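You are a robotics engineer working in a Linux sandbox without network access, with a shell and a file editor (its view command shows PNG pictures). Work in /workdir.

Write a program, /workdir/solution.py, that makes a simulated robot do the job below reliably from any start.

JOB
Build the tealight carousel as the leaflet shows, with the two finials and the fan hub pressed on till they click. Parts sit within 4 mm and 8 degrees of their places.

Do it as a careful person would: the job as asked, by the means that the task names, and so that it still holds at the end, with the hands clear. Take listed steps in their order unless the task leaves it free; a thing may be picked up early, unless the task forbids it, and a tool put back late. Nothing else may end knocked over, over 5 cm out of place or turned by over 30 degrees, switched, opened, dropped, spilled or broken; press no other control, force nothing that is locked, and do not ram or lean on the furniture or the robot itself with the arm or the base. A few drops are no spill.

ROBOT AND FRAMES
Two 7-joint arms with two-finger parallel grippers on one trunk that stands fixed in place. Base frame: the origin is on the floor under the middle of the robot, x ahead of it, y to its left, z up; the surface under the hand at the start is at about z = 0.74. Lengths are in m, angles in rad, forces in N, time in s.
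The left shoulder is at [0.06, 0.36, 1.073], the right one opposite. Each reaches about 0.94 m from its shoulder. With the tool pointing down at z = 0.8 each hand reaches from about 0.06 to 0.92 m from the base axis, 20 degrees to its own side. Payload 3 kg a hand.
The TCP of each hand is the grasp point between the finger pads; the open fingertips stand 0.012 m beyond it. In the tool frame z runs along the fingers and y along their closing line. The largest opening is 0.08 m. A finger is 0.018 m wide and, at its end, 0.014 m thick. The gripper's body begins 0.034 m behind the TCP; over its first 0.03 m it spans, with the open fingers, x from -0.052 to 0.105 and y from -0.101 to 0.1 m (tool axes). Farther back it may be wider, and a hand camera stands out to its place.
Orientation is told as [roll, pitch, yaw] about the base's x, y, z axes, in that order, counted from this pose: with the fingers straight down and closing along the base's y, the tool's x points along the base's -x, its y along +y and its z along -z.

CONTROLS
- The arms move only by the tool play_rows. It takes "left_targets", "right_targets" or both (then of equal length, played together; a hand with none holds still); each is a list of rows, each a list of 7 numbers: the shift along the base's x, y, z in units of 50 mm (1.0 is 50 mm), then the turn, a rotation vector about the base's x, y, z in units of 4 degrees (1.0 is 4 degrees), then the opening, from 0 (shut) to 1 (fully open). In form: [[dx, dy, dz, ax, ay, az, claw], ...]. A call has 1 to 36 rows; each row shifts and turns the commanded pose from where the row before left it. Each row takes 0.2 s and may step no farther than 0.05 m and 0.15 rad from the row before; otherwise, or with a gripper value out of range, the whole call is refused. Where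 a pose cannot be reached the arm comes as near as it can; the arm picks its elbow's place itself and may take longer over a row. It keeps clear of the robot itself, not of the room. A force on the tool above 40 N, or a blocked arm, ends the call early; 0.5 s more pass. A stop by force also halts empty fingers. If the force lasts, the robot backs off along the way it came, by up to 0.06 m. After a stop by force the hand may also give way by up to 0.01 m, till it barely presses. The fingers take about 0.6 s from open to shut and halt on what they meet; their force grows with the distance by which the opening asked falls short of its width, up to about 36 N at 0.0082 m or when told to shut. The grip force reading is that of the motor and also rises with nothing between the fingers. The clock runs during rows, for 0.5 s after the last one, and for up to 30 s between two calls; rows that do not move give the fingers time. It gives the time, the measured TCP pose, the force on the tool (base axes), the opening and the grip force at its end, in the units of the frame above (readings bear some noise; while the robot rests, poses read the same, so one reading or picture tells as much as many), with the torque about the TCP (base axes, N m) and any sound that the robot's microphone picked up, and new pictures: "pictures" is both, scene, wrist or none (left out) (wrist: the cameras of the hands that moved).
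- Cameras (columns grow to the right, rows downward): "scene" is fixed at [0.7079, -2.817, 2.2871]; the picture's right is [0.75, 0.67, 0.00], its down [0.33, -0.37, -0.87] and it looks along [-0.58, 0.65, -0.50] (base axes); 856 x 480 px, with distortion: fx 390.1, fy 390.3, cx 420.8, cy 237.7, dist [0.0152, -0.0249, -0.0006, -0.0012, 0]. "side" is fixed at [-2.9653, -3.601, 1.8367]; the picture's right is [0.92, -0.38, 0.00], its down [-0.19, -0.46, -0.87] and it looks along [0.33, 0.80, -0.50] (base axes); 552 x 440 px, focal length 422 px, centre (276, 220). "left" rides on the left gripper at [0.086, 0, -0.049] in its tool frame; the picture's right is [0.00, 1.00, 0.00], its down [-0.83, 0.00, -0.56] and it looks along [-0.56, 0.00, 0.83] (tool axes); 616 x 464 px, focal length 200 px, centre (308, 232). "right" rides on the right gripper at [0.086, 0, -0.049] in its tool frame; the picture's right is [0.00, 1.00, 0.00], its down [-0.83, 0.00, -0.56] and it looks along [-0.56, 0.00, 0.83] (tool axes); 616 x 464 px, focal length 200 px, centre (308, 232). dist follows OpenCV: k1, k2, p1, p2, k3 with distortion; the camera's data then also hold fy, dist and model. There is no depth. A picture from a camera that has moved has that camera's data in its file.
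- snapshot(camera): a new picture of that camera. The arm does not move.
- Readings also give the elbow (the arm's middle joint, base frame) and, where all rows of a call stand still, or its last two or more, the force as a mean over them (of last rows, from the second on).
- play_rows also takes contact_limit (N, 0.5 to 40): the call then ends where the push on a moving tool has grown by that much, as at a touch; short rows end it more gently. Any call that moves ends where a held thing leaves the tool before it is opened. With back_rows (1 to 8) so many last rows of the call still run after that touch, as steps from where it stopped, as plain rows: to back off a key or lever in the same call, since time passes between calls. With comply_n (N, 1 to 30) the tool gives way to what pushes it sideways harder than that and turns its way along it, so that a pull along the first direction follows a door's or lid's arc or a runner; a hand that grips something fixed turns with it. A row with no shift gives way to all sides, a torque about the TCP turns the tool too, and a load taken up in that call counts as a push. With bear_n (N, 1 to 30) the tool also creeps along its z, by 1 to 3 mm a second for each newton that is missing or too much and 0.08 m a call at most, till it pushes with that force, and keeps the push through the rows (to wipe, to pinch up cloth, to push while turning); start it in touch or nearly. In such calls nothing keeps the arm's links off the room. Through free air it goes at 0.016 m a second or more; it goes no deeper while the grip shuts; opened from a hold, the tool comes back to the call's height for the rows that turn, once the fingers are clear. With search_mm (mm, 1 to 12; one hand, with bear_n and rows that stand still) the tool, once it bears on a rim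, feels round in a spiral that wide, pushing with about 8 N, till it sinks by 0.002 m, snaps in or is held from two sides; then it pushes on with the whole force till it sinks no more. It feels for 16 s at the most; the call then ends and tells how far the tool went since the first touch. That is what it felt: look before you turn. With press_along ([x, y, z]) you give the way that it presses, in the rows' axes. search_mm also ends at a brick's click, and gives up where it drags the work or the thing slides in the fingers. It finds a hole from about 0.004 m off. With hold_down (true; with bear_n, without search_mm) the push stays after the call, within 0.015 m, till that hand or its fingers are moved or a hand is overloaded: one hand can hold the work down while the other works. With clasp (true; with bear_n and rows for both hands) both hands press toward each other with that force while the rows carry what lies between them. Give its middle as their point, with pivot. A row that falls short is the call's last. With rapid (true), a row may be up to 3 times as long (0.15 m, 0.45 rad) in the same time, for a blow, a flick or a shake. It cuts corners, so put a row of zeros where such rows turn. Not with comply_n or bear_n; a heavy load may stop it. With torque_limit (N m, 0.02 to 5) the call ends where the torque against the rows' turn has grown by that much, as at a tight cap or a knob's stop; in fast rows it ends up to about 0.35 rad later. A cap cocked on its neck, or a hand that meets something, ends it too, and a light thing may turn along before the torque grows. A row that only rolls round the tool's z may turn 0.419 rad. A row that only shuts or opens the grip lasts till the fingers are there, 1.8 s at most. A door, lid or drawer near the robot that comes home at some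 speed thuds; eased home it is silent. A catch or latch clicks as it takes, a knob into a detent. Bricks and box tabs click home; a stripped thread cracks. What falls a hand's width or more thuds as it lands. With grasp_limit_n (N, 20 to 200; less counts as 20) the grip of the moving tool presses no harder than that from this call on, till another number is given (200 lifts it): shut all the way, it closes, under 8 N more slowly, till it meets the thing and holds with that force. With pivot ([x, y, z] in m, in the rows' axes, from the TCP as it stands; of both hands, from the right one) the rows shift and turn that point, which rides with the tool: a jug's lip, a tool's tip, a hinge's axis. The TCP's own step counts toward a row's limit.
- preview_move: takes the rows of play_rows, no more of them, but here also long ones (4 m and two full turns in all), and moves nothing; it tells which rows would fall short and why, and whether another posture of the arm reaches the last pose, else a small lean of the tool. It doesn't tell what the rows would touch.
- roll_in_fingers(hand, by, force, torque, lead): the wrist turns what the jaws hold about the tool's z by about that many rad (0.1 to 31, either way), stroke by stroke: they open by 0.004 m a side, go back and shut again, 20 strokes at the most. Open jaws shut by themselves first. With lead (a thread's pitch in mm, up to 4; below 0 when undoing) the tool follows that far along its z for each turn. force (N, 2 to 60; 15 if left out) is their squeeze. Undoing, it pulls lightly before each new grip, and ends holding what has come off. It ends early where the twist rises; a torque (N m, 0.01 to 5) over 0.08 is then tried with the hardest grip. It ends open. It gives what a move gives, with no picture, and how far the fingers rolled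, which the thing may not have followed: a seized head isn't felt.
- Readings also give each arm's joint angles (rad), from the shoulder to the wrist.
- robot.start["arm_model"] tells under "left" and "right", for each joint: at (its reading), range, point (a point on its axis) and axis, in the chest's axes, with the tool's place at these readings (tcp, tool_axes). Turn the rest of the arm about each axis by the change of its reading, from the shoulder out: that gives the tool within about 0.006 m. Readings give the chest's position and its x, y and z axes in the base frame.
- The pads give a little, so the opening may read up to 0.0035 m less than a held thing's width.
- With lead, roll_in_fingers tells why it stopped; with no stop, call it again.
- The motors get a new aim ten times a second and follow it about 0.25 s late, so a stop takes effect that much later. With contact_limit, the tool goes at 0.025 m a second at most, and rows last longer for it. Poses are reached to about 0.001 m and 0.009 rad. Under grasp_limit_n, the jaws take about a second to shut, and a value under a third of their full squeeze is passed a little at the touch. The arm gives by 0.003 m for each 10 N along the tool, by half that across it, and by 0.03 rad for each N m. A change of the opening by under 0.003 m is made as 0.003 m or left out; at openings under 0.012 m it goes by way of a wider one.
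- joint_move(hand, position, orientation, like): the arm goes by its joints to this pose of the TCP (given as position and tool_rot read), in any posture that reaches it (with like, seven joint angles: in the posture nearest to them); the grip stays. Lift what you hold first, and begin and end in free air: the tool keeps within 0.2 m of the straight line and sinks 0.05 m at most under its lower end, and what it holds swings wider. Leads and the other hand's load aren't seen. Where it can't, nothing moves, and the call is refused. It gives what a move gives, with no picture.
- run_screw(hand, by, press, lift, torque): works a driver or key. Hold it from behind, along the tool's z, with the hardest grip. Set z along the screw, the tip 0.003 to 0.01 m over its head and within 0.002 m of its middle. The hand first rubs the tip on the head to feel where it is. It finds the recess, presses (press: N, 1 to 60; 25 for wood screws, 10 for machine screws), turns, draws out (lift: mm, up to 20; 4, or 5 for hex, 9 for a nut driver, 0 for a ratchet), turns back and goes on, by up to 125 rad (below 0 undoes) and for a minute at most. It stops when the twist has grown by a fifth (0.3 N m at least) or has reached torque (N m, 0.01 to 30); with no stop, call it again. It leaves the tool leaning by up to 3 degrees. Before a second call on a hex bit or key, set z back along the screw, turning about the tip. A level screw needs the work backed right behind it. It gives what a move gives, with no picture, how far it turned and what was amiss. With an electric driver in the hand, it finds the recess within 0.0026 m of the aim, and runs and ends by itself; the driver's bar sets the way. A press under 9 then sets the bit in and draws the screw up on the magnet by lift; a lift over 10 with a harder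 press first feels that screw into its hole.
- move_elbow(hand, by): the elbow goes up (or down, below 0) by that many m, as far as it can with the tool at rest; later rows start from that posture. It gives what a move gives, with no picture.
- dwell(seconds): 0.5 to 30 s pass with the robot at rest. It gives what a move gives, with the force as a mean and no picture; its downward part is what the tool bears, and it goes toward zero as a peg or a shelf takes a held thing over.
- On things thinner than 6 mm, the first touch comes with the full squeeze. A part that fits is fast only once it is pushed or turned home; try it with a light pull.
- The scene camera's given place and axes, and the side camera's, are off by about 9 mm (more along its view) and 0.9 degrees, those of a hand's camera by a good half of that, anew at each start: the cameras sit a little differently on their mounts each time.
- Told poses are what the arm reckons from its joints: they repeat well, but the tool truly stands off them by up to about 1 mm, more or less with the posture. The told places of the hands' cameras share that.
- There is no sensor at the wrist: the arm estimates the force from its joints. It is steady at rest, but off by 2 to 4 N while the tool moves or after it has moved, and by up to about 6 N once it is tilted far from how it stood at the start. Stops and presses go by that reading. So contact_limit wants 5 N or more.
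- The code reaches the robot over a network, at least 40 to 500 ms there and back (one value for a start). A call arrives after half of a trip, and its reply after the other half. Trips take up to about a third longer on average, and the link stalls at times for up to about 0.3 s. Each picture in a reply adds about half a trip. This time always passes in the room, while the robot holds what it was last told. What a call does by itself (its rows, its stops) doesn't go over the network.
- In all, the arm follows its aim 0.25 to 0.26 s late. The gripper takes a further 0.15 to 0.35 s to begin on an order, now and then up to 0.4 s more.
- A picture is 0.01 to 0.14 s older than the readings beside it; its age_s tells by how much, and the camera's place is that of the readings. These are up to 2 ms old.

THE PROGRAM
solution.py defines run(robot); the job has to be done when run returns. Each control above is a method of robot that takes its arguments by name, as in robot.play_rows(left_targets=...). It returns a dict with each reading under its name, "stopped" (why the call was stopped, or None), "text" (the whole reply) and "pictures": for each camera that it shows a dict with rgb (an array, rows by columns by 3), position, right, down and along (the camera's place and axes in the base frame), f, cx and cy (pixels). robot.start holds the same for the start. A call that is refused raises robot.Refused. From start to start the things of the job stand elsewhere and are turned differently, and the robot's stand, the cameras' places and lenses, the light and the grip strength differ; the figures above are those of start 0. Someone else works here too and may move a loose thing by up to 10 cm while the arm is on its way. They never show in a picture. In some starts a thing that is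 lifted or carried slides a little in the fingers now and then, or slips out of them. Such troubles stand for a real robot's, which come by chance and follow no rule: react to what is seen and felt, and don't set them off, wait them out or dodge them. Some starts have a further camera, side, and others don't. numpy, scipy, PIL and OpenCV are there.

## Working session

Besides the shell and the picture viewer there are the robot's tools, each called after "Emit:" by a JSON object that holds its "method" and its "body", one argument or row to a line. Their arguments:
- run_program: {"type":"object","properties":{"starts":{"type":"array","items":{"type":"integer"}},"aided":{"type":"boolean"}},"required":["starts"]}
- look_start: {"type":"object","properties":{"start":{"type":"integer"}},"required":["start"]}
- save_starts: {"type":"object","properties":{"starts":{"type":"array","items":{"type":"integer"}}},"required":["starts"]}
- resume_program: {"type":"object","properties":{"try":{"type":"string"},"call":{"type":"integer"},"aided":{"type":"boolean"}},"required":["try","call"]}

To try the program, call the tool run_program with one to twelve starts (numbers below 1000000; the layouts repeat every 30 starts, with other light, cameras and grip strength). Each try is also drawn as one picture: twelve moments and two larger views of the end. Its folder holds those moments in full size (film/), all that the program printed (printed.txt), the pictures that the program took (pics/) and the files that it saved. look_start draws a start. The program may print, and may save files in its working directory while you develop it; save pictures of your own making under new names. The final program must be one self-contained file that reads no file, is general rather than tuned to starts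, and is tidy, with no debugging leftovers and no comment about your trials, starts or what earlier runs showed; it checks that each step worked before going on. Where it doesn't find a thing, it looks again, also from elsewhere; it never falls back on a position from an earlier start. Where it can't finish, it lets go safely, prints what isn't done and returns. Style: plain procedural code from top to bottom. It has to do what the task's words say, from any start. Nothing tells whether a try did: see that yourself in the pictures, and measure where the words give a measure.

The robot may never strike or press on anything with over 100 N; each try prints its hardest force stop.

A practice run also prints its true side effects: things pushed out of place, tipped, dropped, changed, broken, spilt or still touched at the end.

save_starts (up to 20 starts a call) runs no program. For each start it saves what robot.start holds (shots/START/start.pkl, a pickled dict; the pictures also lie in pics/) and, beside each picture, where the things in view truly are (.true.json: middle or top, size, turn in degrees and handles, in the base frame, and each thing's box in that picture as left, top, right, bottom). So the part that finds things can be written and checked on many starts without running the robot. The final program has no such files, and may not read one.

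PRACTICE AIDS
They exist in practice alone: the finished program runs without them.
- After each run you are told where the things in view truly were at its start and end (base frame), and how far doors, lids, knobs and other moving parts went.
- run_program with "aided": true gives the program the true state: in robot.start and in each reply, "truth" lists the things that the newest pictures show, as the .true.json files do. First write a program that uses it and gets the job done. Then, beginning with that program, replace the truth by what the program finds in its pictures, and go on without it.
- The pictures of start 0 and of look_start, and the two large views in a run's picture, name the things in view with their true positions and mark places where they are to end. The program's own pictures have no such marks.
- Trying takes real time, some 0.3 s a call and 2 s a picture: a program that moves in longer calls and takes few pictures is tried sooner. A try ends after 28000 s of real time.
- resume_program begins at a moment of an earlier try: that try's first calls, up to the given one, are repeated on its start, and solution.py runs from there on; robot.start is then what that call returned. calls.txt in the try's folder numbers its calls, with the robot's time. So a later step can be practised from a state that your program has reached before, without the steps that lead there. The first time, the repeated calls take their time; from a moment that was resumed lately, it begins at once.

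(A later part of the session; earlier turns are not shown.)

```bash
cd /workdir && cat src/c_vision.py
```

```text
# ---------------------------------------------------------------- seeing

CAMERA_PLACE = np.array([0.086, 0.0, -0.049])
FINGERS_DOWN = np.diag([-1.0, 1.0, -1.0, 1.0])
FINGER = [block((-9.5, 9.5), (0, 14), (12.7, -5)),
          np.vstack([block((-10, 10), (6, 15), [-5]), block((-11, 11), (13, 27), (-18, -36))])]


def tool_of(reply, hand):
    roll, pitch, yaw = np.degrees(reply[hand + "_tool_rot"])
    return frame(reply[hand + "_position"], yaw, pitch, roll) @ FINGERS_DOWN


def make_view(reply, picture, hand, mount, white):
    axes = Rotation.from_matrix(np.c_[picture["right"], picture["down"], picture["along"]]).as_matrix()
    view = dict(hand=hand, tool=tool_of(reply, hand), opening=reply[hand + "_width"], axes=axes, f=picture["f"],
                centre=np.array([picture["cx"], picture["cy"]]) - 0.5, rgb=np.uint8(picture["rgb"]),
                white=np.float32(white), maps={})
    return aim_view(view, mount)


def project(view, points):
    local = (points - view["camera"][:3, 3]) @ view["camera"][:3, :3]
    return view["centre"] + view["f"] * local[..., :2] / np.maximum(local[..., 2:], 0.005)


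def sample(image, pixels):
    """An 8-bit image's values, from 0 to 1, at pixel positions of any shape; 0 outside it."""
    flat = np.clip(pixels, -9, 9999).reshape(-1, 2).astype(np.float32)
    grid = np.pad(flat, ((0, 512 - len(flat) % 512), (0, 0))).reshape(-1, 512, 2)
    values = cv2.remap(image, grid, None, cv2.INTER_LINEAR) / np.float32(255)
    return values.reshape(-1, *image.shape[2:])[:len(flat)].reshape(pixels.shape[:-1] + image.shape[2:])


def finger_pieces(opening):
    return [(corners + [0, opening / 2, 0]) * [1, side, 1] for corners in FINGER for side in (1, -1)]


def place_camera(view, mount):
    view["camera"] = np.eye(4)
    view["camera"][:3, :3] = view["axes"] @ Rotation.from_rotvec(mount[3:], degrees=True).as_matrix()
    view["camera"][:3, 3] = apply(view["tool"], CAMERA_PLACE + mount[:3])


def masked(view, pieces):
    """The view with these pieces, given by their corners in the room, left out of account."""
    free = view["free"].copy()
    for corners in pieces:
        hull = cv2.convexHull(np.clip(project(view, corners), -9999, 9999).round().astype(np.int32))
        cv2.fillConvexPoly(free, hull, 0)
        cv2.polylines(free, [hull], True, 0, 2)
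    return dict(view, free=free)


def aim_view(view, mount):
    """Corrects the view's camera by its mounting error and masks the hand out of the picture."""
    place_camera(view, mount)
    view["free"] = np.pad(np.full(np.array(view["rgb"].shape[:2]) - 8, 255, np.uint8), 4)
    hand = finger_pieces(view["opening"]) + [block((-21, 21), (-102, 102), (-35, -70))]
    view["free"] = masked(view, [apply(view["tool"], piece) for piece in hand])["free"]
    return view


def likeness(view, colour):
    """An 8-bit image of how well the picture matches a colour."""
    if colour not in view["maps"]:
        soft = cv2.GaussianBlur(view["rgb"] / np.float32(255), (0, 0), 1.0) / view["white"] + 0.04
        light = soft.mean(axis=2)
        if colour == "dark":
            match = 1 / (1 + (light / cv2.GaussianBlur(light, (0, 0), 7) / 0.7) ** 4)
        else:
            red, blue, tolerance, least, most = COLOURS[colour]
            distance = np.hypot(np.log(soft[..., 0] / soft[..., 1]) - red, np.log(soft[..., 2] / soft[..., 1]) - blue)
            match = np.clip(0.5 + 5 * np.minimum(light - least, most - light), 0, 1) / (1 + (distance / tolerance) ** 4)
        view["maps"][colour] = np.uint8(255 * match + 0.5)
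    return view["maps"][colour]


def trace(view, pose, corners):
    """Points along a convex piece's outline in the picture: in the part's frame, as pixels, and their normals."""
    pixels = project(view, apply(pose, corners))
    order = cv2.convexHull(pixels.astype(np.float32), returnPoints=False)[:, 0]
    order = np.r_[order, order[0]]
    sides = np.diff(pixels[order], axis=0)
    lengths = norm(sides, axis=1) + 1e-9
    ends = np.cumsum(lengths)
    along = np.linspace(0, ends[-1], int(np.clip(ends[-1] / 2.5, 10, 160)), endpoint=False) + 1e-6
    side = np.minimum(np.searchsorted(ends, along), len(ends) - 1)
    share = (1 - (ends[side] - along) / lengths[side])[:, None]
    points = corners[order[side]] * (1 - share) + corners[order[side + 1]] * share
    normals = sides[side][:, ::-1] * [1, -1] / lengths[side, None]
    return points, project(view, apply(pose, points)), normals


def covered(pixels, outline):
    """Which pixels lie within a traced outline."""
    _, rim, normals = outline
    return ((pixels[:, None] - rim) * normals).sum(axis=2).max(axis=1) < 0


def outlines(view, part, pose):
    """The visible outlines of a part as (colour, points, pixels, normals)."""
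    traces = [trace(view, pose, corners) for _, corners in part["pieces"]]
    result = []
    for (colour, _), own in zip(part["pieces"], traces):
        keep = np.ones(len(own[0]), bool)
        for other in traces:
            if other is not own:
                keep &= ~covered(own[1] + 0.3 * own[2], other)
        if colour in COLOURS:
            result.append((colour, *(array[keep] for array in own)))
    flats = [("dark", hole, 0.45) for hole in part["holes"]]
    if "face" in part:
        flats.append(("wax", part["face"], 0.15))
    for colour, corners, least in flats:
        sight = view["camera"][:3, 3] - apply(pose, corners.mean(axis=0))
        if sight @ pose[:3, 2] > least * norm(sight):
            result.append((colour, *trace(view, pose, corners)))
    return result


def find_edges(view, part, pose, span):
    """Looks up to span pixels across the part's outline for its true edge.

    Gives one row for each outline point in view: the point (3), its edge's pixel (2), the normal (2) and a weight.
    """
    rows = [np.zeros((0, 8))]
    offsets = np.arange(-span - 2.5, span + 2.6, 0.5)
    for colour, points, pixels, normals in outlines(view, part, pose):
        seen = sample(view["free"], pixels) > 0.99
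        if not seen.any():
            continue
        points, pixels, normals = points[seen], pixels[seen], normals[seen]
        across = pixels[:, None] + normals[:, None] * offsets[:, None]
        along = normals[:, None, ::-1] * [0.8, -0.8]
        rgb = sum(sample(view["rgb"], across + side * along) for side in (-1, 0, 1)) / (3 * view["white"])
        match = sample(likeness(view, colour), across) * sample(view["free"], across)
        change = norm(rgb[:, 6:-2] - rgb[:, 2:-6], axis=2)
        strength = change * match[:, :-8] * (1.0 if colour == "metal" else 1.15 - match[:, 8:])
        peaks = (change[:, 1:-1] >= change[:, :-2]) & (change[:, 1:-1] >= change[:, 2:])
        strength = strength[:, 1:-1] * peaks * sample(view["free"], across[:, 9:-1])
        best = np.argmax(strength / (1 + (offsets[5:-5] / span) ** 2), axis=1)
        index = np.arange(len(best))
        before, at, after = (change[index, best + k] for k in range(3))
        offset = offsets[best + 5] + 0.25 * np.clip((after - before) / (2 * at - before - after + 1e-9), -1, 1)
        contrast = strength[index, best] / (0.2 + 0.8 * np.minimum(rgb[index, best + 5].mean(axis=1), 1))
        weight = np.clip((contrast - 0.02) / 0.06, 0, 1)
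        rows.append(np.c_[points, pixels + normals * offset[:, None], normals, weight])
    return np.vstack(rows)


def misfit(view, pose, edges):
    """How many pixels each outline point lies off its edge."""
    return ((project(view, apply(pose, edges[:, :3])) - edges[:, 3:5]) * edges[:, 5:7]).sum(axis=1)


def support(views, pose, edges):
    """The share of the outline in view that lies on an edge of the right colour."""
    good = np.concatenate([rows[:, 7] * (np.abs(misfit(view, pose, rows)) < 1.0) for view, rows in zip(views, edges)])
    return good.sum() / max(len(good), 20)


def robust(errors, scale):
    return np.sign(errors) * scale * np.sqrt(np.log1p((errors / scale) ** 2))


def fit(views, part, pose, play, spans=(6, 3, 2), pivot=None):
    """Moves a part onto its edges in the views. Gives its pose and its support.

    play tells how far it may be off along (mm) and about (degrees) the axes of pivot, by default those of the room.
    """
    play = np.array(play, float) * [MM, MM, MM, 1, 1, 1]
    free = np.eye(6)[:, play > 0] * play[:, None]
    values = np.zeros(free.shape[1])
    pivot = frame(pose[:3, 3]) if pivot is None else pivot
    offset = inv(pivot) @ pose

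    def moved(trial):
        return pivot @ nudged(np.eye(4), free @ trial) @ offset

    def errors(trial):
        now = moved(trial)
        return np.concatenate([rows[:, 7] * robust(misfit(view, now, rows), span / 4)
                               for view, rows in zip(views, edges)] + [trial])

    for span in spans:
        edges = [find_edges(view, part, moved(values), span) for view in views]
        values = least_squares(errors, values, max_nfev=8).x
    return moved(values), support(views, moved(values), edges)


def colour_score(views, colour, points, facing=None):
    """The mean match with a colour over points (... x n x 3) in all views that show them, or their face."""
    total = weight = 0
    for view in views:
        pixels = project(view, points)
        free = sample(view["free"], pixels)
        sight = view["camera"][:3, 3] - points[..., 0, :]
        distance = norm(sight, axis=-1)
        trust = np.minimum(0.3 / distance, 1) ** 2
        if facing is not None:
            trust = trust * np.clip(((sight * facing).sum(axis=-1) / distance - 0.15) / 0.2, 0, 1)
        total = total + trust * (free * sample(likeness(view, colour), pixels)).sum(axis=-1)
        weight = weight + trust * free.sum(axis=-1)
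    return total / (weight + 0.15 * points.shape[-2])


def spin_onto_holes(views, part, pose, least=0.0):
    """The pose turned about its own axis till its holes lie on dark spots, if any show well enough."""
    middles = np.array([hole.mean(axis=0) for hole in part["holes"]])
    yaws = np.arange(-part["period"] / 2 - 2, part["period"] / 2 + 2.1)
    scores = colour_score(views, "dark", np.array([apply(pose @ frame(yaw=yaw), middles) for yaw in yaws]))
    scores = np.convolve(scores, np.full(5, 0.2), "valid") - 0.0004 * np.abs(yaws[2:-2])
    note("   spin", round(scores.max(), 2), yaws[2 + np.argmax(scores)])  #DEV
    return pose @ frame(yaw=yaws[2 + np.argmax(scores)]) if scores.max() > least else pose


def lean_onto_spindle(views, pose):
    """The turntable's pose leaned, within the play of its pin, till its spindle lies on brass."""
    upright = frame(pose[:3, 3], heading(pose[:3, 0]))
    leans = lattice([0, 0, 0], [4, 4, 0], 0.25)
    points = np.vstack([ring(2.2, z)[::7] for z in range(60, 131, 14)]) @ upright[:3, :3].T
    turns = Rotation.from_rotvec(leans, degrees=True).as_matrix()
    scores = colour_score(views, "brass", pose[:3, 3] + points @ turns.swapaxes(1, 2))
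    best = leans[scores >= scores.max() - 0.02].mean(axis=0)
    return nudged(upright, np.r_[0, 0, 0, best]) if scores.max() > 0.3 else pose


def measure(views, part, pose, play, pivot=None):
    """Fits a part to the views from a pose that is nearly right. Gives its pose and its support."""
    if part["holes"] and part["period"] < 180:
        pose = fit(views, dict(part, holes=[]), pose, [*play[:5], 0], (8, 4), pivot)[0]
        pose = spin_onto_holes(views, part, pose, 0.5)
    return fit(views, part, pose, play, (8, 5, 4, 3, 2), pivot)


def along_axis(pose):
    return [pose @ frame(by * MM * UP) for by in (0, 8, -8, 16, -16)]


def best_fit(views, part, starts, play, pivot=None):
    """Measures a part from the first of these poses and, if that leaves doubt, from the others too."""
    pose, good = measure(views, part, starts[0], play, pivot)
    rivals = [measure(views, part, start, play, pivot) for start in starts[1:] if good < 0.62]
    return max([(pose, good)] + [rival for rival in rivals if rival[1] > good + 0.2], key=lambda result: result[1])


def solve_mount(views, base):
    """Finds how the camera truly sits on the hand from several views of the base.

    Gives the mounting error, the base's pose and the support of the worst view.
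    """
    scale = np.array([10 * MM] * 3 + [1.0] * 3 + [20 * MM, 20 * MM, 5 * MM, 10.0])
    values = np.zeros(10)

    def arrange(trial):
        trial = trial * scale
        for view in views:
            place_camera(view, trial[:6])
        return nudged(base, np.r_[trial[6:9], 0, 0, trial[9]])

    for span in (28, 10, 4, 3, 2, 2):
        pose = arrange(values)
        for view in views:
            aim_view(view, values[:6] * scale[:6])
        if span == 3:
            spun = spin_onto_holes(views, PARTS["base"], pose)
            base[:3, :3], pose = spun[:3, :3], spun
        part = PARTS["base"] if span <= 3 else dict(PARTS["base"], holes=[])
        edges = [find_edges(view, part, pose, span) for view in views]

        def errors(trial):
            moved = arrange(trial)
            return np.concatenate([rows[:, 7] * robust(misfit(view, moved, rows), span / 4)
                                   for view, rows in zip(views, edges)] + [trial])

        values = least_squares(errors, values, max_nfev=15).x
    pose = arrange(values)
    return values[:6] * scale[:6], pose, min(support([view], pose, [rows]) for view, rows in zip(views, edges))


def probes(part):
    """The colour by which a part is found, and points within it that must show that colour."""
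    colour = "wax" if "face" in part else part["pieces"][0][0]
    if "inside" in part:
        return colour, part["inside"]
    own = [corners for each, corners in part["pieces"] if each == colour]
    pick = np.random.default_rng(0)
    return colour, np.vstack([corners.mean(axis=0) + share * pick.permutation(corners - corners.mean(axis=0))[:count]
                              for corners in own for share, count in ((0.9, 24 // len(own)), (0.5, 12 // len(own)))])


def pose_scores(views, part, places, turns):
    """How well the part shows with the middle of its probes at these places and turned by these matrices."""
    colour, inside = probes(part)
    facing = turns[..., 2] if "face" in part else None
    scores = [colour_score(views, colour, places[..., None, :] + (points - inside.mean(axis=0)) @ turns.swapaxes(-1, -2),
                           facing) for points in (inside, part.get("outside")) if points is not None]
    return scores[0] - sum(scores[1:])


def climb(views, part, place, turn, play):
    """Betters a rough pose by trying poses round it."""
    dice = np.random.default_rng(0)
    for size in (1.0, 0.6, 0.35, 0.2):
        steps = np.vstack([np.zeros(6), dice.uniform(-size, size, (150, 6)) * play])
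        places = place + MM * steps[:, :3]
        turns = Rotation.from_rotvec(steps[:, 3:], degrees=True).as_matrix() @ turn
        scores = pose_scores(views, part, places, turns)
        best = np.argmax(np.where(scores >= scores.max() - 0.01, -norm(
            places - places[scores >= scores.max() - 0.01].mean(axis=0), axis=1), -np.inf))
        place, turn = places[best], turns[best]
    pose = np.eye(4)
    pose[:3, :3], pose[:3, 3] = turn, place - turn @ probes(part)[1].mean(axis=0)
    return pose, scores[best]


def attitudes(part, tumbled):
    """The ways in which a part may lie, as rotation matrices."""
    yaws = np.arange(0, 360, 20)
    if not tumbled:
        angles = [(0, 0, yaw) for yaw in np.arange(0, part["period"] if part["period"] >= 180 else 1, 10)]
    elif part["period"] >= 180:
        angles = [(roll, 0, yaw) for roll in range(0, part["period"], 45) for yaw in yaws]
    else:
        angles = [(0, 0, 0), (180, 0, 0)] + [(0, pitch, yaw) for pitch in range(23, 160, 22) for yaw in yaws]
    return Rotation.from_euler("xyz", angles, degrees=True).as_matrix()


def lattice(centre, reach, step):
    axes = [middle + np.arange(-span, span + 1e-6, step) for middle, span in zip(centre, reach)]
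    return np.stack(np.meshgrid(*axes, indexing="ij"), axis=-1).reshape(-1, 3)


def corners_of(thing):
    return [apply(thing["pose"], corners) for _, corners in PARTS[thing["kind"]]["pieces"]]


def middle_of(thing):
    return apply(thing["pose"], probes(PARTS[thing["kind"]])[1].mean(axis=0))


def find_flat(views, kind, places, yaws):
    """The pose of the base, a tray or the leaflet among these places and yaws, and how well it shows there."""
    part = PARTS[kind]
    turns = Rotation.from_euler("z", np.array(yaws, float)[:, None], degrees=True).as_matrix()
    middles = places[:, None] + turns @ part["inside"].mean(axis=0)
    scores = pose_scores(views, part, middles, turns)
    place, turn = np.unravel_index(np.argmax(scores), scores.shape)
    return climb(views, part, middles[place, turn], turns[turn], [10, 10, 0, 0, 0, 4])


def resting(lowest):
    """Whether a part whose lowest point is this high lies on the table, or on a tray or the base."""
    return (np.abs(lowest - STATE["table"]) < 0.0035) | (np.abs(lowest - STATE["table"] - 0.019) < 0.004)


def find_parts(views, kind, places, count, tumbled):
    """Up to count things of a kind whose middles lie at any of these places."""
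    part = PARTS[kind]
    colour, inside = probes(part)
    corners = np.vstack([each for _, each in part["pieces"]])
    turns = attitudes(part, tumbled)
    sway = 15 if tumbled else 3 if kind == "vane" else 0
    play = [4, 4, 4, sway, sway, 12 if tumbled or part["period"] >= 180 else 0]
    shown = colour_score(views, colour, places[:, None])
    if tumbled and "face" in part:
        shown = np.max([colour_score([view], colour, places[:, None] + ring(4, 0)[::7]) for view in views], axis=0)
    places = places[np.argsort(-shown)[:np.clip(np.sum(shown > 0.2), 1, 12000 if len(turns) < 5 else 3000)]]
    scores = np.vstack([pose_scores(views, part, some[:, None], turns)
                        for some in np.array_split(places, len(places) * len(turns) // 8000 + 1)])
    if "face" in part:
        scores *= resting(places[:, 2:] + ((corners - inside.mean(axis=0)) @ turns[:, 2].T).min(axis=0))
    found = []
    for _ in range(count + (15 if tumbled else 6)):
        place, turn = np.unravel_index(np.argmax(scores), scores.shape)
        if scores[place, turn] < 0.3 or len(found) == count:
            break
        scores[norm(places - places[place], axis=1) < 0.01] = 0
        pose, score = climb(views, part, places[place], turns[turn], play)
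        if score < 0.35:
            continue
        pose, good = best_fit(views, bare(part) if tumbled else part, along_axis(pose), play)
        note("  cand", kind, tumbled, (apply(pose, inside.mean(axis=0)) - known("base")[0]["pose"][:3, 3]) / MM, round(tilt(pose)), "score %.2f good %.2f low %.1f" % (score, good, (apply(pose, corners)[:, 2].min() - STATE["table"]) / MM), plausible(kind, pose, tumbled))  #DEV
        if good > 0.5 and plausible(kind, pose, tumbled):
            found.append(dict(kind=kind, pose=pose, host=None))
            views = [masked(view, corners_of(found[-1])) for view in views]
            scores[norm(places - middle_of(found[-1]), axis=1) < 0.025] = 0
    return found
```

```bash
cd /workdir && cat src/e_room.py src/e_things.py
```

```text
# ---------------------------------------------------------------- keeping clear

FAR = 0.03
UPPER_ARM, FOREARM = 0.327, 0.393
FOLDED, STRETCHED, BENT_BACK = 0.19, 0.71, -10
PARKED = {hand: frame([0.33, side * 0.55, 1.05]) @ FINGERS_DOWN for hand, side in zip(HANDS, (1, -1))}
PALM = [block((-23, 23), (-102, 102), (-33, -50)), block((-33, 33), (-102, 102), (-50, -100)),
        block((-53, 0), (-17, 17), (-39, -76)), block((68, 106), (-15, 15), (-33, -70)),
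        np.vstack([block((70, 90), (-7, 7), [-60]), block((20, 45), (-7, 7), [-115])]),
        turned((46, -100), (60, -170), (60, -280))]


def solid(pieces):
    """Convex pieces as their face planes and as points along their edges, for measuring gaps."""
    hulls = [ConvexHull(corners) for corners in pieces]
    points = np.vstack(pieces + [
        np.linspace(hull.points[hull.simplices], hull.points[np.roll(hull.simplices, 1, axis=1)], 40).reshape(-1, 3)
        for hull in hulls])
    points = points[np.unique(np.round(points / 0.004), axis=0, return_index=True)[1]]
    return dict(points=points, low=points.min(axis=0) - FAR, high=points.max(axis=0) + FAR,
                radius=norm(points, axis=1).max(), planes=[np.unique(hull.equations.round(6), axis=0) for hull in hulls])


@lru_cache(maxsize=None)
def solid_of(kind):
    return solid(PALM if kind == "palm" else [corners for _, corners in PARTS[kind]["pieces"]])


@lru_cache(maxsize=None)
def fingers(opening):
    return solid(finger_pieces(opening))


def distance_to(shape, points):
    points = points[((points > shape["low"]) & (points < shape["high"])).all(axis=1)]
    if not len(points):
        return FAR
    return min((points @ planes[:, :3].T + planes[:, 3]).max(axis=1).min() for planes in shape["planes"])


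def gap(shape, pose, things):
    """The least distance, up to FAR, from a solid at a pose to the table and the things."""
    least = min(FAR, apply(pose, shape["points"])[:, 2].min() - STATE["table"])
    for thing in things:
        other = solid_of(thing["kind"])
        relative = inv(thing["pose"]) @ pose
        if norm(relative[:3, 3]) < shape["radius"] + other["radius"] + FAR:
            least = min(least, distance_to(other, apply(relative, shape["points"])),
                        distance_to(shape, apply(inv(relative), other["points"])))
    return least


def others(*things):
    return [each for each in STATE["things"] if not any(each is thing for thing in things)]


def hand_gap(hand, tool):
    """The least distance from the hand and what it holds to anything else."""
    held = ARMS[hand]["held"]
    shapes = [(solid_of("palm"), tool), (fingers(held["width"] if held else round(ARMS[hand]["opening"], 3)), tool)]
    if held:
        shapes.append((solid_of(held["kind"]), tool @ held["hold"]))
    return min(gap(shape, pose, others(held)) for shape, pose in shapes)


def stretch(hand, tool):
    """The distance from the shoulder to the wrist, and how far the hand bends in from the line of the forearm."""
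    axis = tool[..., :3, 2]
    arm = tool[..., :3, 3] - 0.207 * axis - SHOULDERS[hand]
    along, across = (arm * axis).sum(axis=-1), norm(np.cross(arm, axis), axis=-1) - 0.088
    length = np.hypot(along, across)
    forearm = np.arccos(np.clip((length ** 2 + FOREARM ** 2 - UPPER_ARM ** 2) / (2 * length * FOREARM), -1, 1))
    return length, np.degrees(np.arctan2(across, along) - forearm) - 12


def twist(hand, tool):
    """How far the wrist's last joint is from the middle of its range."""
    return abs(wrapped(heading(-tool[..., 0]) - heading(tool[..., :3, 3] - SHOULDERS[hand]) - WRIST_MIDDLE[hand]))


def within_reach(hand, tool):
    """The pose shifted level, if need be, till the arm is neither stretched nor folded and its wrist not bent back."""
    outward = toward(heading(tool[:3, 3] - 0.207 * tool[:3, 2] - SHOULDERS[hand]))
    for _ in range(8):
        length, bend = stretch(hand, tool)
        tool = shifted(tool, outward * (np.clip(length, FOLDED, STRETCHED) - length + 0.004 * max(BENT_BACK - bend, 0)))
    return tool


def way(hand, start, goal, height):
    """Tool poses that lead up to a height, across and down to the goal."""
    up, over = (raised(pose, max(height - pose[2, 3], 0)) for pose in (start, goal))
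    poses = between(hand, start, up, 0.02) + [up] + between(hand, up, over, 0.035) + [over]
    return [within_reach(hand, pose) for pose in poses + between(hand, over, goal, 0.02)[:-1]] + [goal]


def feasible(hand, poses):
    """Asks the robot whether the arm can follow these poses."""
    some = [poses[k] for k in np.unique(np.linspace(0, len(poses) - 1, 30).round().astype(int))]
    try:
        reply = STATE["robot"].preview_move(**{hand + "_targets": rows_along(hand, some)})
    except STATE["robot"].Refused:
        return False
    return not any("fall short" in key for key in reply)


def lowest_way(hand, goal):
    """The lowest way to the goal that keeps clear of everything."""
    start = aim_of(hand)
    for height in np.arange(max(start[2, 3], goal[2, 3]), 1.17, 0.015):
        across = between(hand, *(raised(pose, height - pose[2, 3]) for pose in (start, goal)), 0.02)
        if all(hand_gap(hand, within_reach(hand, pose)) > 0.014 for pose in across):
            return way(hand, start, goal, height)
    return way(hand, start, goal, 1.17)


def raise_elbow(hand):
    """Brings the elbow back over the arm if it has swung aside."""
    aside = toward(heading(tool_now(hand)[:3, 3] - SHOULDERS[hand]) + 90)
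    if abs((STATE["reply"][hand + "_elbow"] - SHOULDERS[hand]) @ aside) > 0.1:
        STATE["reply"] = STATE["robot"].move_elbow(hand=hand, by=0.2)
        STATE.update(hand=hand, aim=tool_now(hand))


def unfold(hand):
    """Takes an arm that has turned over in itself high above the table and into its usual posture. Tells if it did."""
    joints, tool = STATE["reply"][hand + "_joint angles"], aim_of(hand)
    if max(abs(joints[2]), abs(joints[4])) < 1.2:
        return False
    bearing = heading(tool[:3, 3] - SHOULDERS[hand])
    home = SHOULDERS[hand] + 0.42 * toward(bearing) + 0.03 * UP
    for ahead in (0.0, 0.05, 0.1, 0.15):
        poses = between(hand, tool, shifted(tool, ahead * toward(bearing) + (home[2] - tool[2, 3]) * UP), 0.02)
        if feasible(hand, poses):
            play(hand, poses)
            break
    say("unfold", hand, "at call", len(LOG) + OFFSET[0], np.round(joints, 2))  #DEV
    try:
        STATE["reply"] = STATE["robot"].joint_move(hand=hand, position=home.tolist(), orientation=[0, 0, np.radians(bearing)],
                                                   like=[-np.radians(bearing), -0.2, 0, 2.3, 0, 1.0, 0])
    except STATE["robot"].Refused:
        return False
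    STATE.update(hand=hand, aim=tool_now(hand))
    return True


def go(hand, goal):
    """Takes the hand to the goal by the lowest clear way. Tells if it got there."""
    for attempt in range(2):
        poses = lowest_way(hand, goal)
        if feasible(hand, poses):
            stopped = play(hand, poses)["stopped"]
            if stopped or norm(step_between(tool_now(hand), goal)[:3]) < 0.005:
                return not stopped
        if attempt or not unfold(hand):
            return False


def park(hand):
    if apart(tool_now(hand), PARKED[hand]) > 0.05:
        if not go(hand, PARKED[hand]):
            play(hand, lowest_way(hand, PARKED[hand]))
        raise_elbow(hand)


def make_room(hand):
    park(HANDS[1 - HANDS.index(hand)])


def travel(hand, goal):
    """Takes the hand to the goal, with the other one out of its way. Tells if it got there."""
    make_room(hand)
    return go(hand, goal)


def look_from(hand, tool):
    """A view from this tool pose, or from as near above it as is safe; no view where the arm can't get there."""
    make_room(hand)
    for lift in np.arange(0, 0.2, 0.01):
        goal = within_reach(hand, raised(tool, lift))
        if hand_gap(hand, goal) > 0.018:
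            return [view_here(hand)] if twist(hand, goal) < 160 and go(hand, goal) else []
    return []


def camera_at(place, yaw, lean=0.0, roll=0.0):
    """The tool pose that has the hand's camera at this place."""
    return frame(place, yaw, -lean, roll) @ FINGERS_DOWN @ frame(-CAMERA_PLACE)


# ---------------------------------------------------------------- keeping track

# The leaflet's steps after the base: each part, what it goes on, and where.
STEPS = {
    "tealight": ("base", TEALIGHT_SPOTS), "turntable": ("base", [frame()]), "tree": ("turntable", TREE_SPOTS),
    "pillar": ("base", PILLAR_SPOTS), "beam": ("base", [frame(95 * MM * UP)]),
    "finial": ("beam", [raised(spot, 12 * MM) for spot in PILLAR_SPOTS]), "hub": ("turntable", [frame(124 * MM * UP)]),
    "vane": ("hub", VANE_SPOTS),
}


def known(kind):
    return [thing for thing in STATE["things"] if thing["kind"] == kind]


def alike(kind, pose):
    """All poses in which a part looks as it does in this one."""
    if not PARTS[kind]["period"] and tilt(pose) > 7:
        return [frame(pose[:3, 3], heading(pose[:3, 2]), tilt(pose)) @ frame(yaw=yaw) for yaw in np.arange(0, 360, 7.5)]
    return [pose @ frame(yaw=yaw) for yaw in range(0, 360, PARTS[kind]["period"] or 15)]


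def free_places(kind):
    """Where a part of this kind is still wanted."""
    host_kind, spots = STEPS[kind]
    return [dict(cost=0, pose=pose, host=host) for host in known(host_kind) for spot in spots
            if (host["host"] or host_kind == "base")
            and not any(thing["host"] and apart(thing["pose"], host["pose"] @ spot) < 0.01 for thing in known(kind))
            for pose in alike(kind, host["pose"] @ spot)]


def place_of(kind, pose, above):
    """The free place in which a part with this pose sits, or up to so much above it; None if there is none."""
    for place in free_places(kind):
        step = step_between(place["pose"], pose)
        spin = step[5] if PARTS[kind]["period"] >= 180 else 0
        if norm(step[:2]) < 0.005 and -0.003 < step[2] < above and tilt(pose) < 8 and abs(spin) < 8:
            return place
    return None


def plausible(kind, pose, tumbled):
    """Whether a part in this pose rests on something and passes through nothing but its own holes."""
    if place_of(kind, pose, 0.025):
        return True
    if kind == "tealight" and not resting(apply(pose, solid_of(kind)["points"])[:, 2].min()):
        return False
    room = gap(solid_of(kind), pose, others(*known("leaflet")))
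    if tumbled:
        return -0.004 < room < 0.005
    parts = [thing for thing in STATE["things"] if thing["kind"] in KIT]
    return gap(solid_of(kind), pose, parts) > -0.004 and (room < 0.012 or not known("rack"))


def carry_along(thing, pose):
    """Notes a thing's new pose, and so that of all that sits on it."""
    for other in STATE["things"]:
        if other["host"] is thing:
            carry_along(other, pose @ inv(thing["pose"]) @ other["pose"])
    thing["pose"] = pose


def unhidden(views, thing, *spared):
    """The views with all that may stand in front of the thing masked out, but for the spared things."""
    level, result = middle_of(thing)[2] + 0.002, []
    for view in views:
        held = ARMS[view["hand"]]["held"]
        if held:
            held["pose"] = view["tool"] @ held["hold"]
        result.append(masked(view, [corners for other in others(thing, *spared) if other["kind"] != "leaflet"
                                    for corners in corners_of(other) if corners[:, 2].max() > level]))
    return result


def as_seen(thing):
    """The thing's part without the holes that are filled."""
    part = PARTS[thing["kind"]]
    filled = [other["pose"][:2, 3] for other in STATE["things"] if other["host"] is thing
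              or thing["kind"] == "beam" and other["host"]]
    holes = [hole for hole in part["holes"]
             if all(norm(apply(thing["pose"], hole.mean(axis=0))[:2] - each) > 0.009 for each in filled)]
    return dict(part, holes=holes, period=part["period"] if len(holes) == len(part["holes"]) else 30)


def may_be_at(views, part, pose, least):
    """Whether the views show a part at this pose, or too little of the place to tell."""
    edges = [find_edges(view, part, pose, 2) for view in views]
    note("   shown", sum(len(rows) for rows in edges), round(support(views, pose, edges), 2))  #DEV
    return sum(len(rows) for rows in edges) < 25 or support(views, pose, edges) > least


def remeasure(thing, views):
    """The thing's pose as the views show it near where it was."""
    kind, pose, part = thing["kind"], thing["pose"], as_seen(thing)
    tumbled = tilt(pose) > 7 and not thing["host"]
    sway = 6 if tumbled or kind == "vane" else 2.5 if kind in ("pillar", "turntable", "hub") else 0
    spin = 6 if tumbled or part["holes"] or part["period"] >= 180 else 0
    start = pose if sway > 3 else frame(pose[:3, 3], heading(pose[:3, 0]))
    if kind == "turntable" and not tumbled:
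        start = lean_onto_spindle(views, pose)
    starts = along_axis(start) if kind in KIT and not thing["host"] else [start]
    pose, good = best_fit(views, bare(part) if tumbled else part, starts, [4, 4, 3 if tumbled else 1, sway, sway, spin])
    note("locate", thing["kind"], len(views), round(good, 2), (step_between(thing["pose"], pose) / [MM, MM, MM, 1, 1, 1]).round(1), pose[:3, 3], "tilt %.1f" % tilt(pose))  #DEV
    record("locate", thing, views, pose, good)  #DEV
    return pose


def locate(thing, views):
    """Measures a thing anew from close by. Tells if it is there, in the last view too."""
    part, views = as_seen(thing), unhidden(views, thing)
    pose = remeasure(thing, views)
    there = may_be_at(views, part, pose, 0.33) and may_be_at(views[-1:], part, pose, 0.2)
    if there:
        carry_along(thing, pose)
    return there


def in_place(thing, views):
    """Whether the views agree with where a thing is thought to be."""
    part, views = as_seen(thing), unhidden(views, thing)
    if may_be_at(views, part, thing["pose"], 0.5):
        return True
    pose = remeasure(thing, views)
    moved = norm(middle_of(dict(thing, pose=pose)) - middle_of(thing))
    sway = 0.012 if thing["kind"] == "vane" else 0.006
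    return moved < sway and tilt(inv(pose) @ thing["pose"]) < 12 and may_be_at(views, part, pose, 0.4)
```

```bash
cd /workdir && cat src/f_survey.py src/g_grasp.py
```

```text
# ---------------------------------------------------------------- finding the kit

# How many there are of each part and how high its middle stands over the table in the tray (mm).
KIT = {"hub": (1, 33), "finial": (2, 25), "tree": (3, 38), "turntable": (1, 27), "pillar": (2, 75), "beam": (1, 30),
       "vane": (6, 36), "tealight": (4, 25)}
LOOK_ALIKE = [{"base", "beam"}, {"turntable", "pillar", "vane"}]
# Views for calibrating: yaw from the arm's bearing, lean, roll, and the camera's distance and height from the base.
BASE_VIEWS = [(0, 0, 0, 0.10, 0.27), (-80, 0, 0, 0.06, 0.20), (0, 0, 20, 0.06, 0.20), (80, 0, 0, 0.06, 0.20),
              (0, 25, 0, 0.14, 0.16), (0, -20, 0, 0.0, 0.22)]
# Views of each side of the table: the camera's place from the base's middle, yaw and lean.
SIDE_VIEWS = {
    "left": [((-0.30, 0.20, 0.15), 0, -20), ((-0.08, 0.04, 0.18), 70, 0), ((-0.03, 0.22, 0.20), 0, 0),
             ((0.06, 0.40, 0.20), -90, 0), ((0.23, 0.22, 0.21), -165, 0)],
    "right": [((-0.18, -0.25, 0.22), 0, 0), ((-0.05, -0.52, 0.22), 60, 0), ((0.0, -0.28, 0.24), -45, 0)],
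}


def white_of(pixels):
    """The colour of the lighter half of the grey among these pixels."""
    grey = pixels[np.ptp(np.log(pixels + 0.02), axis=1) < 0.25]
    return np.median(grey[grey.sum(axis=1) >= np.median(grey.sum(axis=1))], axis=0)


def balance(hand, views, points):
    """Sets the hand's white from the grey that its views show at these points."""
    pixels = [project(view, points) for view in views]
    ARMS[hand]["white"] = white_of(np.vstack(
        [sample(view["rgb"], each)[sample(view["free"], each) > 0.99] for view, each in zip(views, pixels)]))
    for view in views:
        view.update(white=np.float32(ARMS[hand]["white"]), maps={})


def find_base():
    """Finds the base and the leaflet roughly, at first from where the hands stand."""
    table = lattice([0.58, 0, STATE["table"]], [0.26, 0.4, 0], 0.01)
    for attempt in range(3):
        views = []
        for hand, side in zip(HANDS, (1, -1)):
            if attempt:
                move(hand, frame([0.25 + 0.15 * attempt, side * 0.2, 1.1], -side * 15) @ FINGERS_DOWN)
            views.append(view_here(hand))
            balance(hand, views[-1:], table)
        base, score = find_flat(views, "base", table + 0.02 * UP, [-90])
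        behind = lattice(base[:3, 3] + [0.18, 0, -0.02], [0.09, 0.16, 0], 0.01)
        leaflet, shown = find_flat(views, "leaflet", behind, range(-9, 10, 3))
        if score > 0.35 and shown > 0.15:
            STATE["things"] += [dict(kind="base", pose=base, host=None), dict(kind="leaflet", pose=leaflet, host=None)]
            return True
    return False


def calibrate(hand):
    """Finds the hand camera's white and its true place on the hand by looking at the base. Gives the views."""
    base = known("base")[0]
    views = []
    for extra in (0.0, 0.03):
        bearing = heading(base["pose"][:3, 3] - SHOULDERS[hand])
        for turn, lean, roll, back, height in BASE_VIEWS:
            place = base["pose"][:3, 3] - (back + extra) * toward(bearing + turn) + (height + extra) * UP
            place[2] = max(place[2], STATE["table"] + 0.235) if turn or roll else place[2]
            views += look_from(hand, camera_at(place, bearing + turn, lean, roll))
        if len(views) < 4:
            continue
        balance(hand, views, apply(base["pose"], ring(120, -20)))
        start = find_flat(views[:1], "base", lattice(base["pose"][:3, 3], [0.12, 0.12, 0], 0.008), [-90])[0]
        ARMS[hand]["mount"], pose, good = solve_mount(views, start)
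        if good > 0.5:
            base["pose"], STATE["table"] = pose, pose[2, 3] - 0.02
            return [aim_view(view, ARMS[hand]["mount"]) for view in views]
    return []


def seek(views, kind, centre, reach):
    """Looks in the views for those of a kind that are missing, upright at first, and notes the ones that it finds."""
    count, height = KIT[kind]
    alike = {"leaflet", kind}.union(*(group for group in LOOK_ALIKE if kind in group))
    for tumbled in (False, True):
        places = lattice([*centre[:2], STATE["table"] + (25 if tumbled else height) * MM], [*reach, 0.02], 0.004)
        if tumbled and any(thing["host"] for thing in known("turntable")):
            aloft = lattice(raised(known("base")[0]["pose"], 0.1)[:3, 3], [0.11, 0.11, 0.07], 0.005)
            places = np.vstack([places, aloft[(np.abs(aloft - centre)[:, :2] < reach).all(axis=1)]])
        while views and len(known(kind)) < count:
            hidden = [corners for thing in STATE["things"] if thing["kind"] in alike for corners in corners_of(thing)]
            found = find_parts([masked(view, hidden) for view in views], kind, places, count - len(known(kind)), tumbled)
            if not found:
                break
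            for thing in found:
                place = None if kind in PINS else place_of(kind, thing["pose"], 0.003)
                STATE["things"].append(dict(thing, host=place and place["host"]))


def find_leaflet(views):
    behind = lattice(known("base")[0]["pose"][:3, 3] + [0.18, 0, -0.02], [0.09, 0.16, 0], 0.01)
    rough = find_flat(views, "leaflet", behind, range(-9, 10, 3))[0]
    known("leaflet")[0]["pose"] = fit(views, PARTS["leaflet"], rough, [8, 8, 0, 0, 0, 3])[0]


def find_support(thing, views, least):
    """Finds the base or a tray within a hand's width of where it is thought to be."""
    part, pose = as_seen(thing), thing["pose"]
    views = [masked(view, corners_of(known("leaflet")[0])) for view in unhidden(views, thing)]
    yaws = heading(pose[:, 0]) + np.arange(-15, 16, 3)
    rough = find_flat(views, thing["kind"], lattice(pose[:3, 3], [0.12, 0.12, 0], 0.01), yaws)[0]
    if thing["kind"] == "base":
        rough[:3, :3] = pose[:3, :3]
        rough = fit(views, dict(part, holes=[]), rough, [8, 8, 0, 0, 0, 0], (14, 7, 3))[0]
        rough = spin_onto_holes(views, part, rough) if len(part["holes"]) > 2 else rough
        pose, good = fit(views, part, rough, [2, 2, 0, 0, 0, 2])
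    else:
        pose, good = max((fit(views, part, shifted(rough, by), [8, 8, 0, 0, 0, 3], (14, 7, 3, 2))
                          for by in lattice([0, 0, 0], [0.02, 0.02, 0], 0.02)), key=lambda result: result[1])
    note("support", thing["kind"], round(good, 2), step_between(thing["pose"], pose) / [MM, MM, MM, 1, 1, 1])  #DEV
    if good > least:
        carry_along(thing, pose)


def survey(hand, views):
    """Finds the tray on the hand's side and the parts on and round it."""
    middle, side = known("base")[0]["pose"][:3, 3], 1 if hand == "left" else -1
    for place, yaw, lean in SIDE_VIEWS[hand]:
        views = views + look_from(hand, camera_at(middle + place, yaw, lean))
    for kind in KIT:
        if (kind in ("beam", "vane", "tealight")) == (hand == "left"):
            seek(views, kind, middle + [0, side * 0.3, 0], [0.3, 0.28])
    tray = dict(kind="rack" if hand == "left" else "tray", pose=frame(middle + [-0.03, side * 0.28, -0.002]), host=None)
    find_support(tray, views, 0.25)
    STATE["things"].append(tray)
    note("survey", hand, len(views), {kind: len(known(kind)) for kind in KIT})  #DEV
    record("survey", tray, views, tray["pose"], 0)  #DEV


def look_round(centre):
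    """Views of a place from several sides, by the nearer hand unless the other one holds a part."""
    hand = min(HANDS, key=lambda each: (not ARMS[each]["held"], norm(centre - SHOULDERS[each])))
    if not ARMS[hand]["held"]:
        ARMS[hand]["opening"] = 0.08
    bearing = heading(centre - SHOULDERS[hand]) + WRIST_MIDDLE[hand]
    place = np.r_[centre[:2], STATE["table"] + 0.225]
    views = [view for yaw in bearing + np.array([-135, -45, 45, 135])
             for view in look_from(hand, camera_at(place - 0.11 * toward(yaw), yaw))]
    for thing in known("base") + known("tray") + known("rack"):
        if views and norm((thing["pose"][:3, 3] - centre)[:2]) < 0.15 and not in_place(thing, views):
            find_support(thing, views, 0.5)
    return views


def search(centre, kinds):
    """Looks round a place, and then ever farther from it, till no part of these kinds is missing."""
    sweep = lattice(known("base")[0]["pose"][:3, 3] + [-0.03, 0, 0], [0.11, 0.44, 0], 0.22)
    for place in [centre, *sweep[np.argsort(norm(sweep - centre, axis=1))]]:
        views = look_round(place)
        for kind in KIT:
            seek(views, kind, place, [0.18, 0.18])
        note("searched", place, len(views), {kind: len(known(kind)) for kind in KIT})  #DEV
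        record("search", known("base")[0], views, known("base")[0]["pose"], 0)  #DEV
        if all(len(known(kind)) == KIT[kind][0] for kind in kinds):
            break


def take_stock():
    """Finds the base, calibrates both cameras on it and finds the parts. Tells if the work can begin."""
    if not find_base():
        return False
    seen = []
    for hand in ("right", "left"):
        views = calibrate(hand)
        if not views:
            return False
        seen += views
        find_leaflet(seen)
        survey(hand, views)
    missing = [kind for kind, (count, _) in KIT.items() if len(known(kind)) < count]
    if missing:
        search(known("base")[0]["pose"][:3, 3], missing)
    return True


# ---------------------------------------------------------------- choosing a grasp

# Where the pads take each part, how wide it is there, and how far it goes into its place (mm).
GRIPS = {"tealight": ((0, 0, 12), 38, 7), "turntable": ((0, 0, 113), 5.4, 14), "tree": ((0, 0, 12.5), 23, 8),
         "pillar": ((0, 0, 86), 17.5, 14), "beam": ((0, 0, 7), 24, 37), "finial": ((0, 0, 5.5), 15, 8),
         "hub": ((0, 0, 18), 58, 8), "vane": ((14, 0, 5.5), 10, 10)}
LEANS = [0] + [side * lean for lean in (8, 15, 22, 30, 38, 46, 55, 65) for side in (1, -1)]
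# The hand may take a part with so much roll; the shutting pads then bring the part into line.
ROLLS = [0, 11, -11, 24, -24]
# The tilts at which a part may be set down to be taken anew: it then stands, or falls upright or onto its rim.
RELEASES = {"tealight": (0, 15, 30, 45, 90, 105), "hub": (0, 90), "finial": (0, 15), "tree": (0,)}
UNREACHABLE = {hand: [] for hand in HANDS}


def opening_for(kind):
    return round((GRIPS[kind][1] + 12) * MM, 3)


def entry_of(kind):
    return GRIPS[kind][2] * MM


def grasps(kind, tumbled):
    """Tool poses in a part's frame, each with its cost; more of them for a part that has fallen over."""
    period = PARTS[kind]["period"] or 15
    return [(abs(lean) / (100 if tumbled else 25) + depth / 20 + lower / 20,
             frame(MM * (GRIPS[kind][0] - lower * UP), spin, lean) @ FINGERS_DOWN @ frame([0, 0, -depth * MM]))
            for spin in range(0, period, 180 if period >= 180 else 15)
            for lean in (range(-135, 136, 5) if tumbled else LEANS) for depth in (3.5, 6.5, 9.5)
            for lower in ((0, 3, 6) if tumbled and kind == "tealight" else (0,))]


def spare_places(thing):
    """Clear spots on the base and the trays, with the part more upright than now or, at more cost, just as it lies."""
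    kind, now = thing["kind"], tilt(thing["pose"])
    corners = np.vstack([each for _, each in PARTS[kind]["pieces"]])
    middle = (corners.min(axis=0) + corners.max(axis=0)) / 2
    room = solid([turned(*((norm(corners - middle, axis=1).max() / MM + 15, z) for z in (4, 60)))])
    spots = [known("base")[0]["pose"][:3, 3]] + [
        spot for tray in known("tray") + known("rack")
        for spot in apply(tray["pose"], block(range(-100, 101, 50), range(-80, 81, 80), [0]))]
    spots = [spot for spot in spots if gap(room, frame(spot), others(thing)) > 0.001]
    places = []
    for slant in [each for each in RELEASES.get(kind, ()) if each < now - 10] + [now]:
        for pose in alike(kind, thing["pose"])[::1 if PARTS[kind]["period"] else 24]:
            righted = nudged(pose, np.r_[-pose[:3, 3], (now - slant) * toward(heading(pose[:3, 2]) - 90)])
            for each in (frame(yaw=yaw) @ righted for yaw in range(0, 360, 20)):
                foot = np.r_[apply(each, middle)[:2], apply(each, corners)[:, 2].min()]
                places += [dict(cost=slant / 45 + (slant == now), pose=shifted(each, spot - foot), host=None)
                           for spot in spots]
    return places


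def strains(hand, tools):
    """How awkward each of these tool poses is for the arm."""
    lean, turn, (length, bend) = 180 - tilt(tools), twist(hand, tools), stretch(hand, tools)
    barred = (lean > 75) | (turn > 150) | (bend < BENT_BACK) | (length > STRETCHED)
    barred |= np.minimum(length, stretch(hand, raised(tools, 0.035))[0]) < FOLDED
    barred |= norm(tools[:, :2, 3] - SHOULDERS[hand][:2] * [1, -1], axis=1) < 0.36
    barred |= (tools[:, 2, :3] @ np.vstack(PALM[:-1]).T).min(axis=1) + tools[:, 2, 3] < STATE["table"] + 0.005
    for pose in UNREACHABLE[hand]:
        barred |= (norm(tools[:, :, 3] - pose[:, 3], axis=1) < 0.01) & (norm(tools - pose, axis=(1, 2)) < 0.3)
    cost = (turn / 180) ** 2 + (lean / 60) ** 2 + 8 * np.abs(length - np.clip(length, 0.25, 0.57))
    return np.where(barred, np.inf, cost + np.maximum(10 - bend, 0) / 20)


def crowding(tool, opening, things):
    """How tight the open hand's way straight down to a pose is."""
    total = 0
    for lift in (0, 0.008, 0.025, 0.05, 0.09):
        for shape, least in ((fingers(opening), 1.4 * MM), (solid_of("palm"), 5 * MM)):
            room = gap(shape, raised(tool, lift), things)
            if room < least:
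                return np.inf
            total += 0.4 * least * (1 / room - 1 / FAR)
    return total


def easiest(tools, costs, bound, opening, things):
    """Which of the tool poses is the cheapest with its crowding added, if any is under the bound, and its cost."""
    best = None
    for index in np.argsort(costs):
        if costs[index] + 0.5 >= bound:
            break
        cost = costs[index] + crowding(tools[index], opening, things)
        if cost < bound:
            best, bound = index, cost
    return best, bound


def choose(thing, targets):
    """The best way to get a thing to one of the targets: the hand, the thing's pose, the grasp, the hand's roll in
    taking it, and the target."""
    kind, options = thing["kind"], []
    sources, places = np.array(alike(kind, thing["pose"])), np.array([target["pose"] for target in targets])
    tumbled = tilt(thing["pose"]) > 10
    rolls = np.array([frame(roll=roll) for roll in (ROLLS if tumbled or "peg" not in PARTS[kind] else [0])])
    for cost, grasp in grasps(kind, tumbled):
        tools = (sources[:, None] @ grasp @ rolls).reshape(-1, 4, 4)
        for hand in HANDS:
            taking = strains(hand, tools) + np.tile(tilt(rolls) / 6, len(sources)) + cost + 0.1 * (hand != STATE["hand"])
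            if taking.min() < np.inf:
                giving = strains(hand, places @ grasp) + [target["cost"] for target in targets]
                options.append((taking.min() + giving.min(), hand, grasp, tools, taking, giving))
    best, bound = None, np.inf
    for least, hand, grasp, tools, taking, giving in sorted(options, key=lambda option: option[0]):
        if least + 1.0 >= bound:
            break
        taken, first = easiest(tools, taking, bound - giving.min(), opening_for(kind), STATE["things"])
        if taken is not None:
            given, second = easiest(places @ grasp, giving, bound - first, opening_for(kind), others(thing))
            if given is not None:
                source, roll = divmod(taken, len(rolls))
                best, bound = (hand, sources[source], grasp, rolls[roll], targets[given]), first + second
    note("choose", kind, round(bound, 2), *(best and (best[0], coordinates(best[0], best[1] @ best[2] @ best[3]).round(3), "roll", round(tilt(best[3])), coordinates(best[0], best[4]["pose"] @ best[2]).round(3), "tilt", round(tilt(best[4]["pose"]))) or ()))  #DEV
    return best


def plan(thing, targets):
    """A choice of hand, grasp and target that the robot says it can reach."""
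    for _ in range(16):
        choice = choose(thing, targets) if targets else None
        if choice is None:
            break
        hand, source, grasp, roll, target = choice
        make_room(hand)
        raise_elbow(hand)
        poses = [aim_of(hand)]
        for tool in (source @ grasp @ roll, target["pose"] @ grasp):
            poses += way(hand, poses[-1], tool, tool[2, 3] + 0.1)
            if not feasible(hand, poses):
                if not unfold(hand):
                    UNREACHABLE[hand].append(tool)
                break
        else:
            return choice
    return None
```

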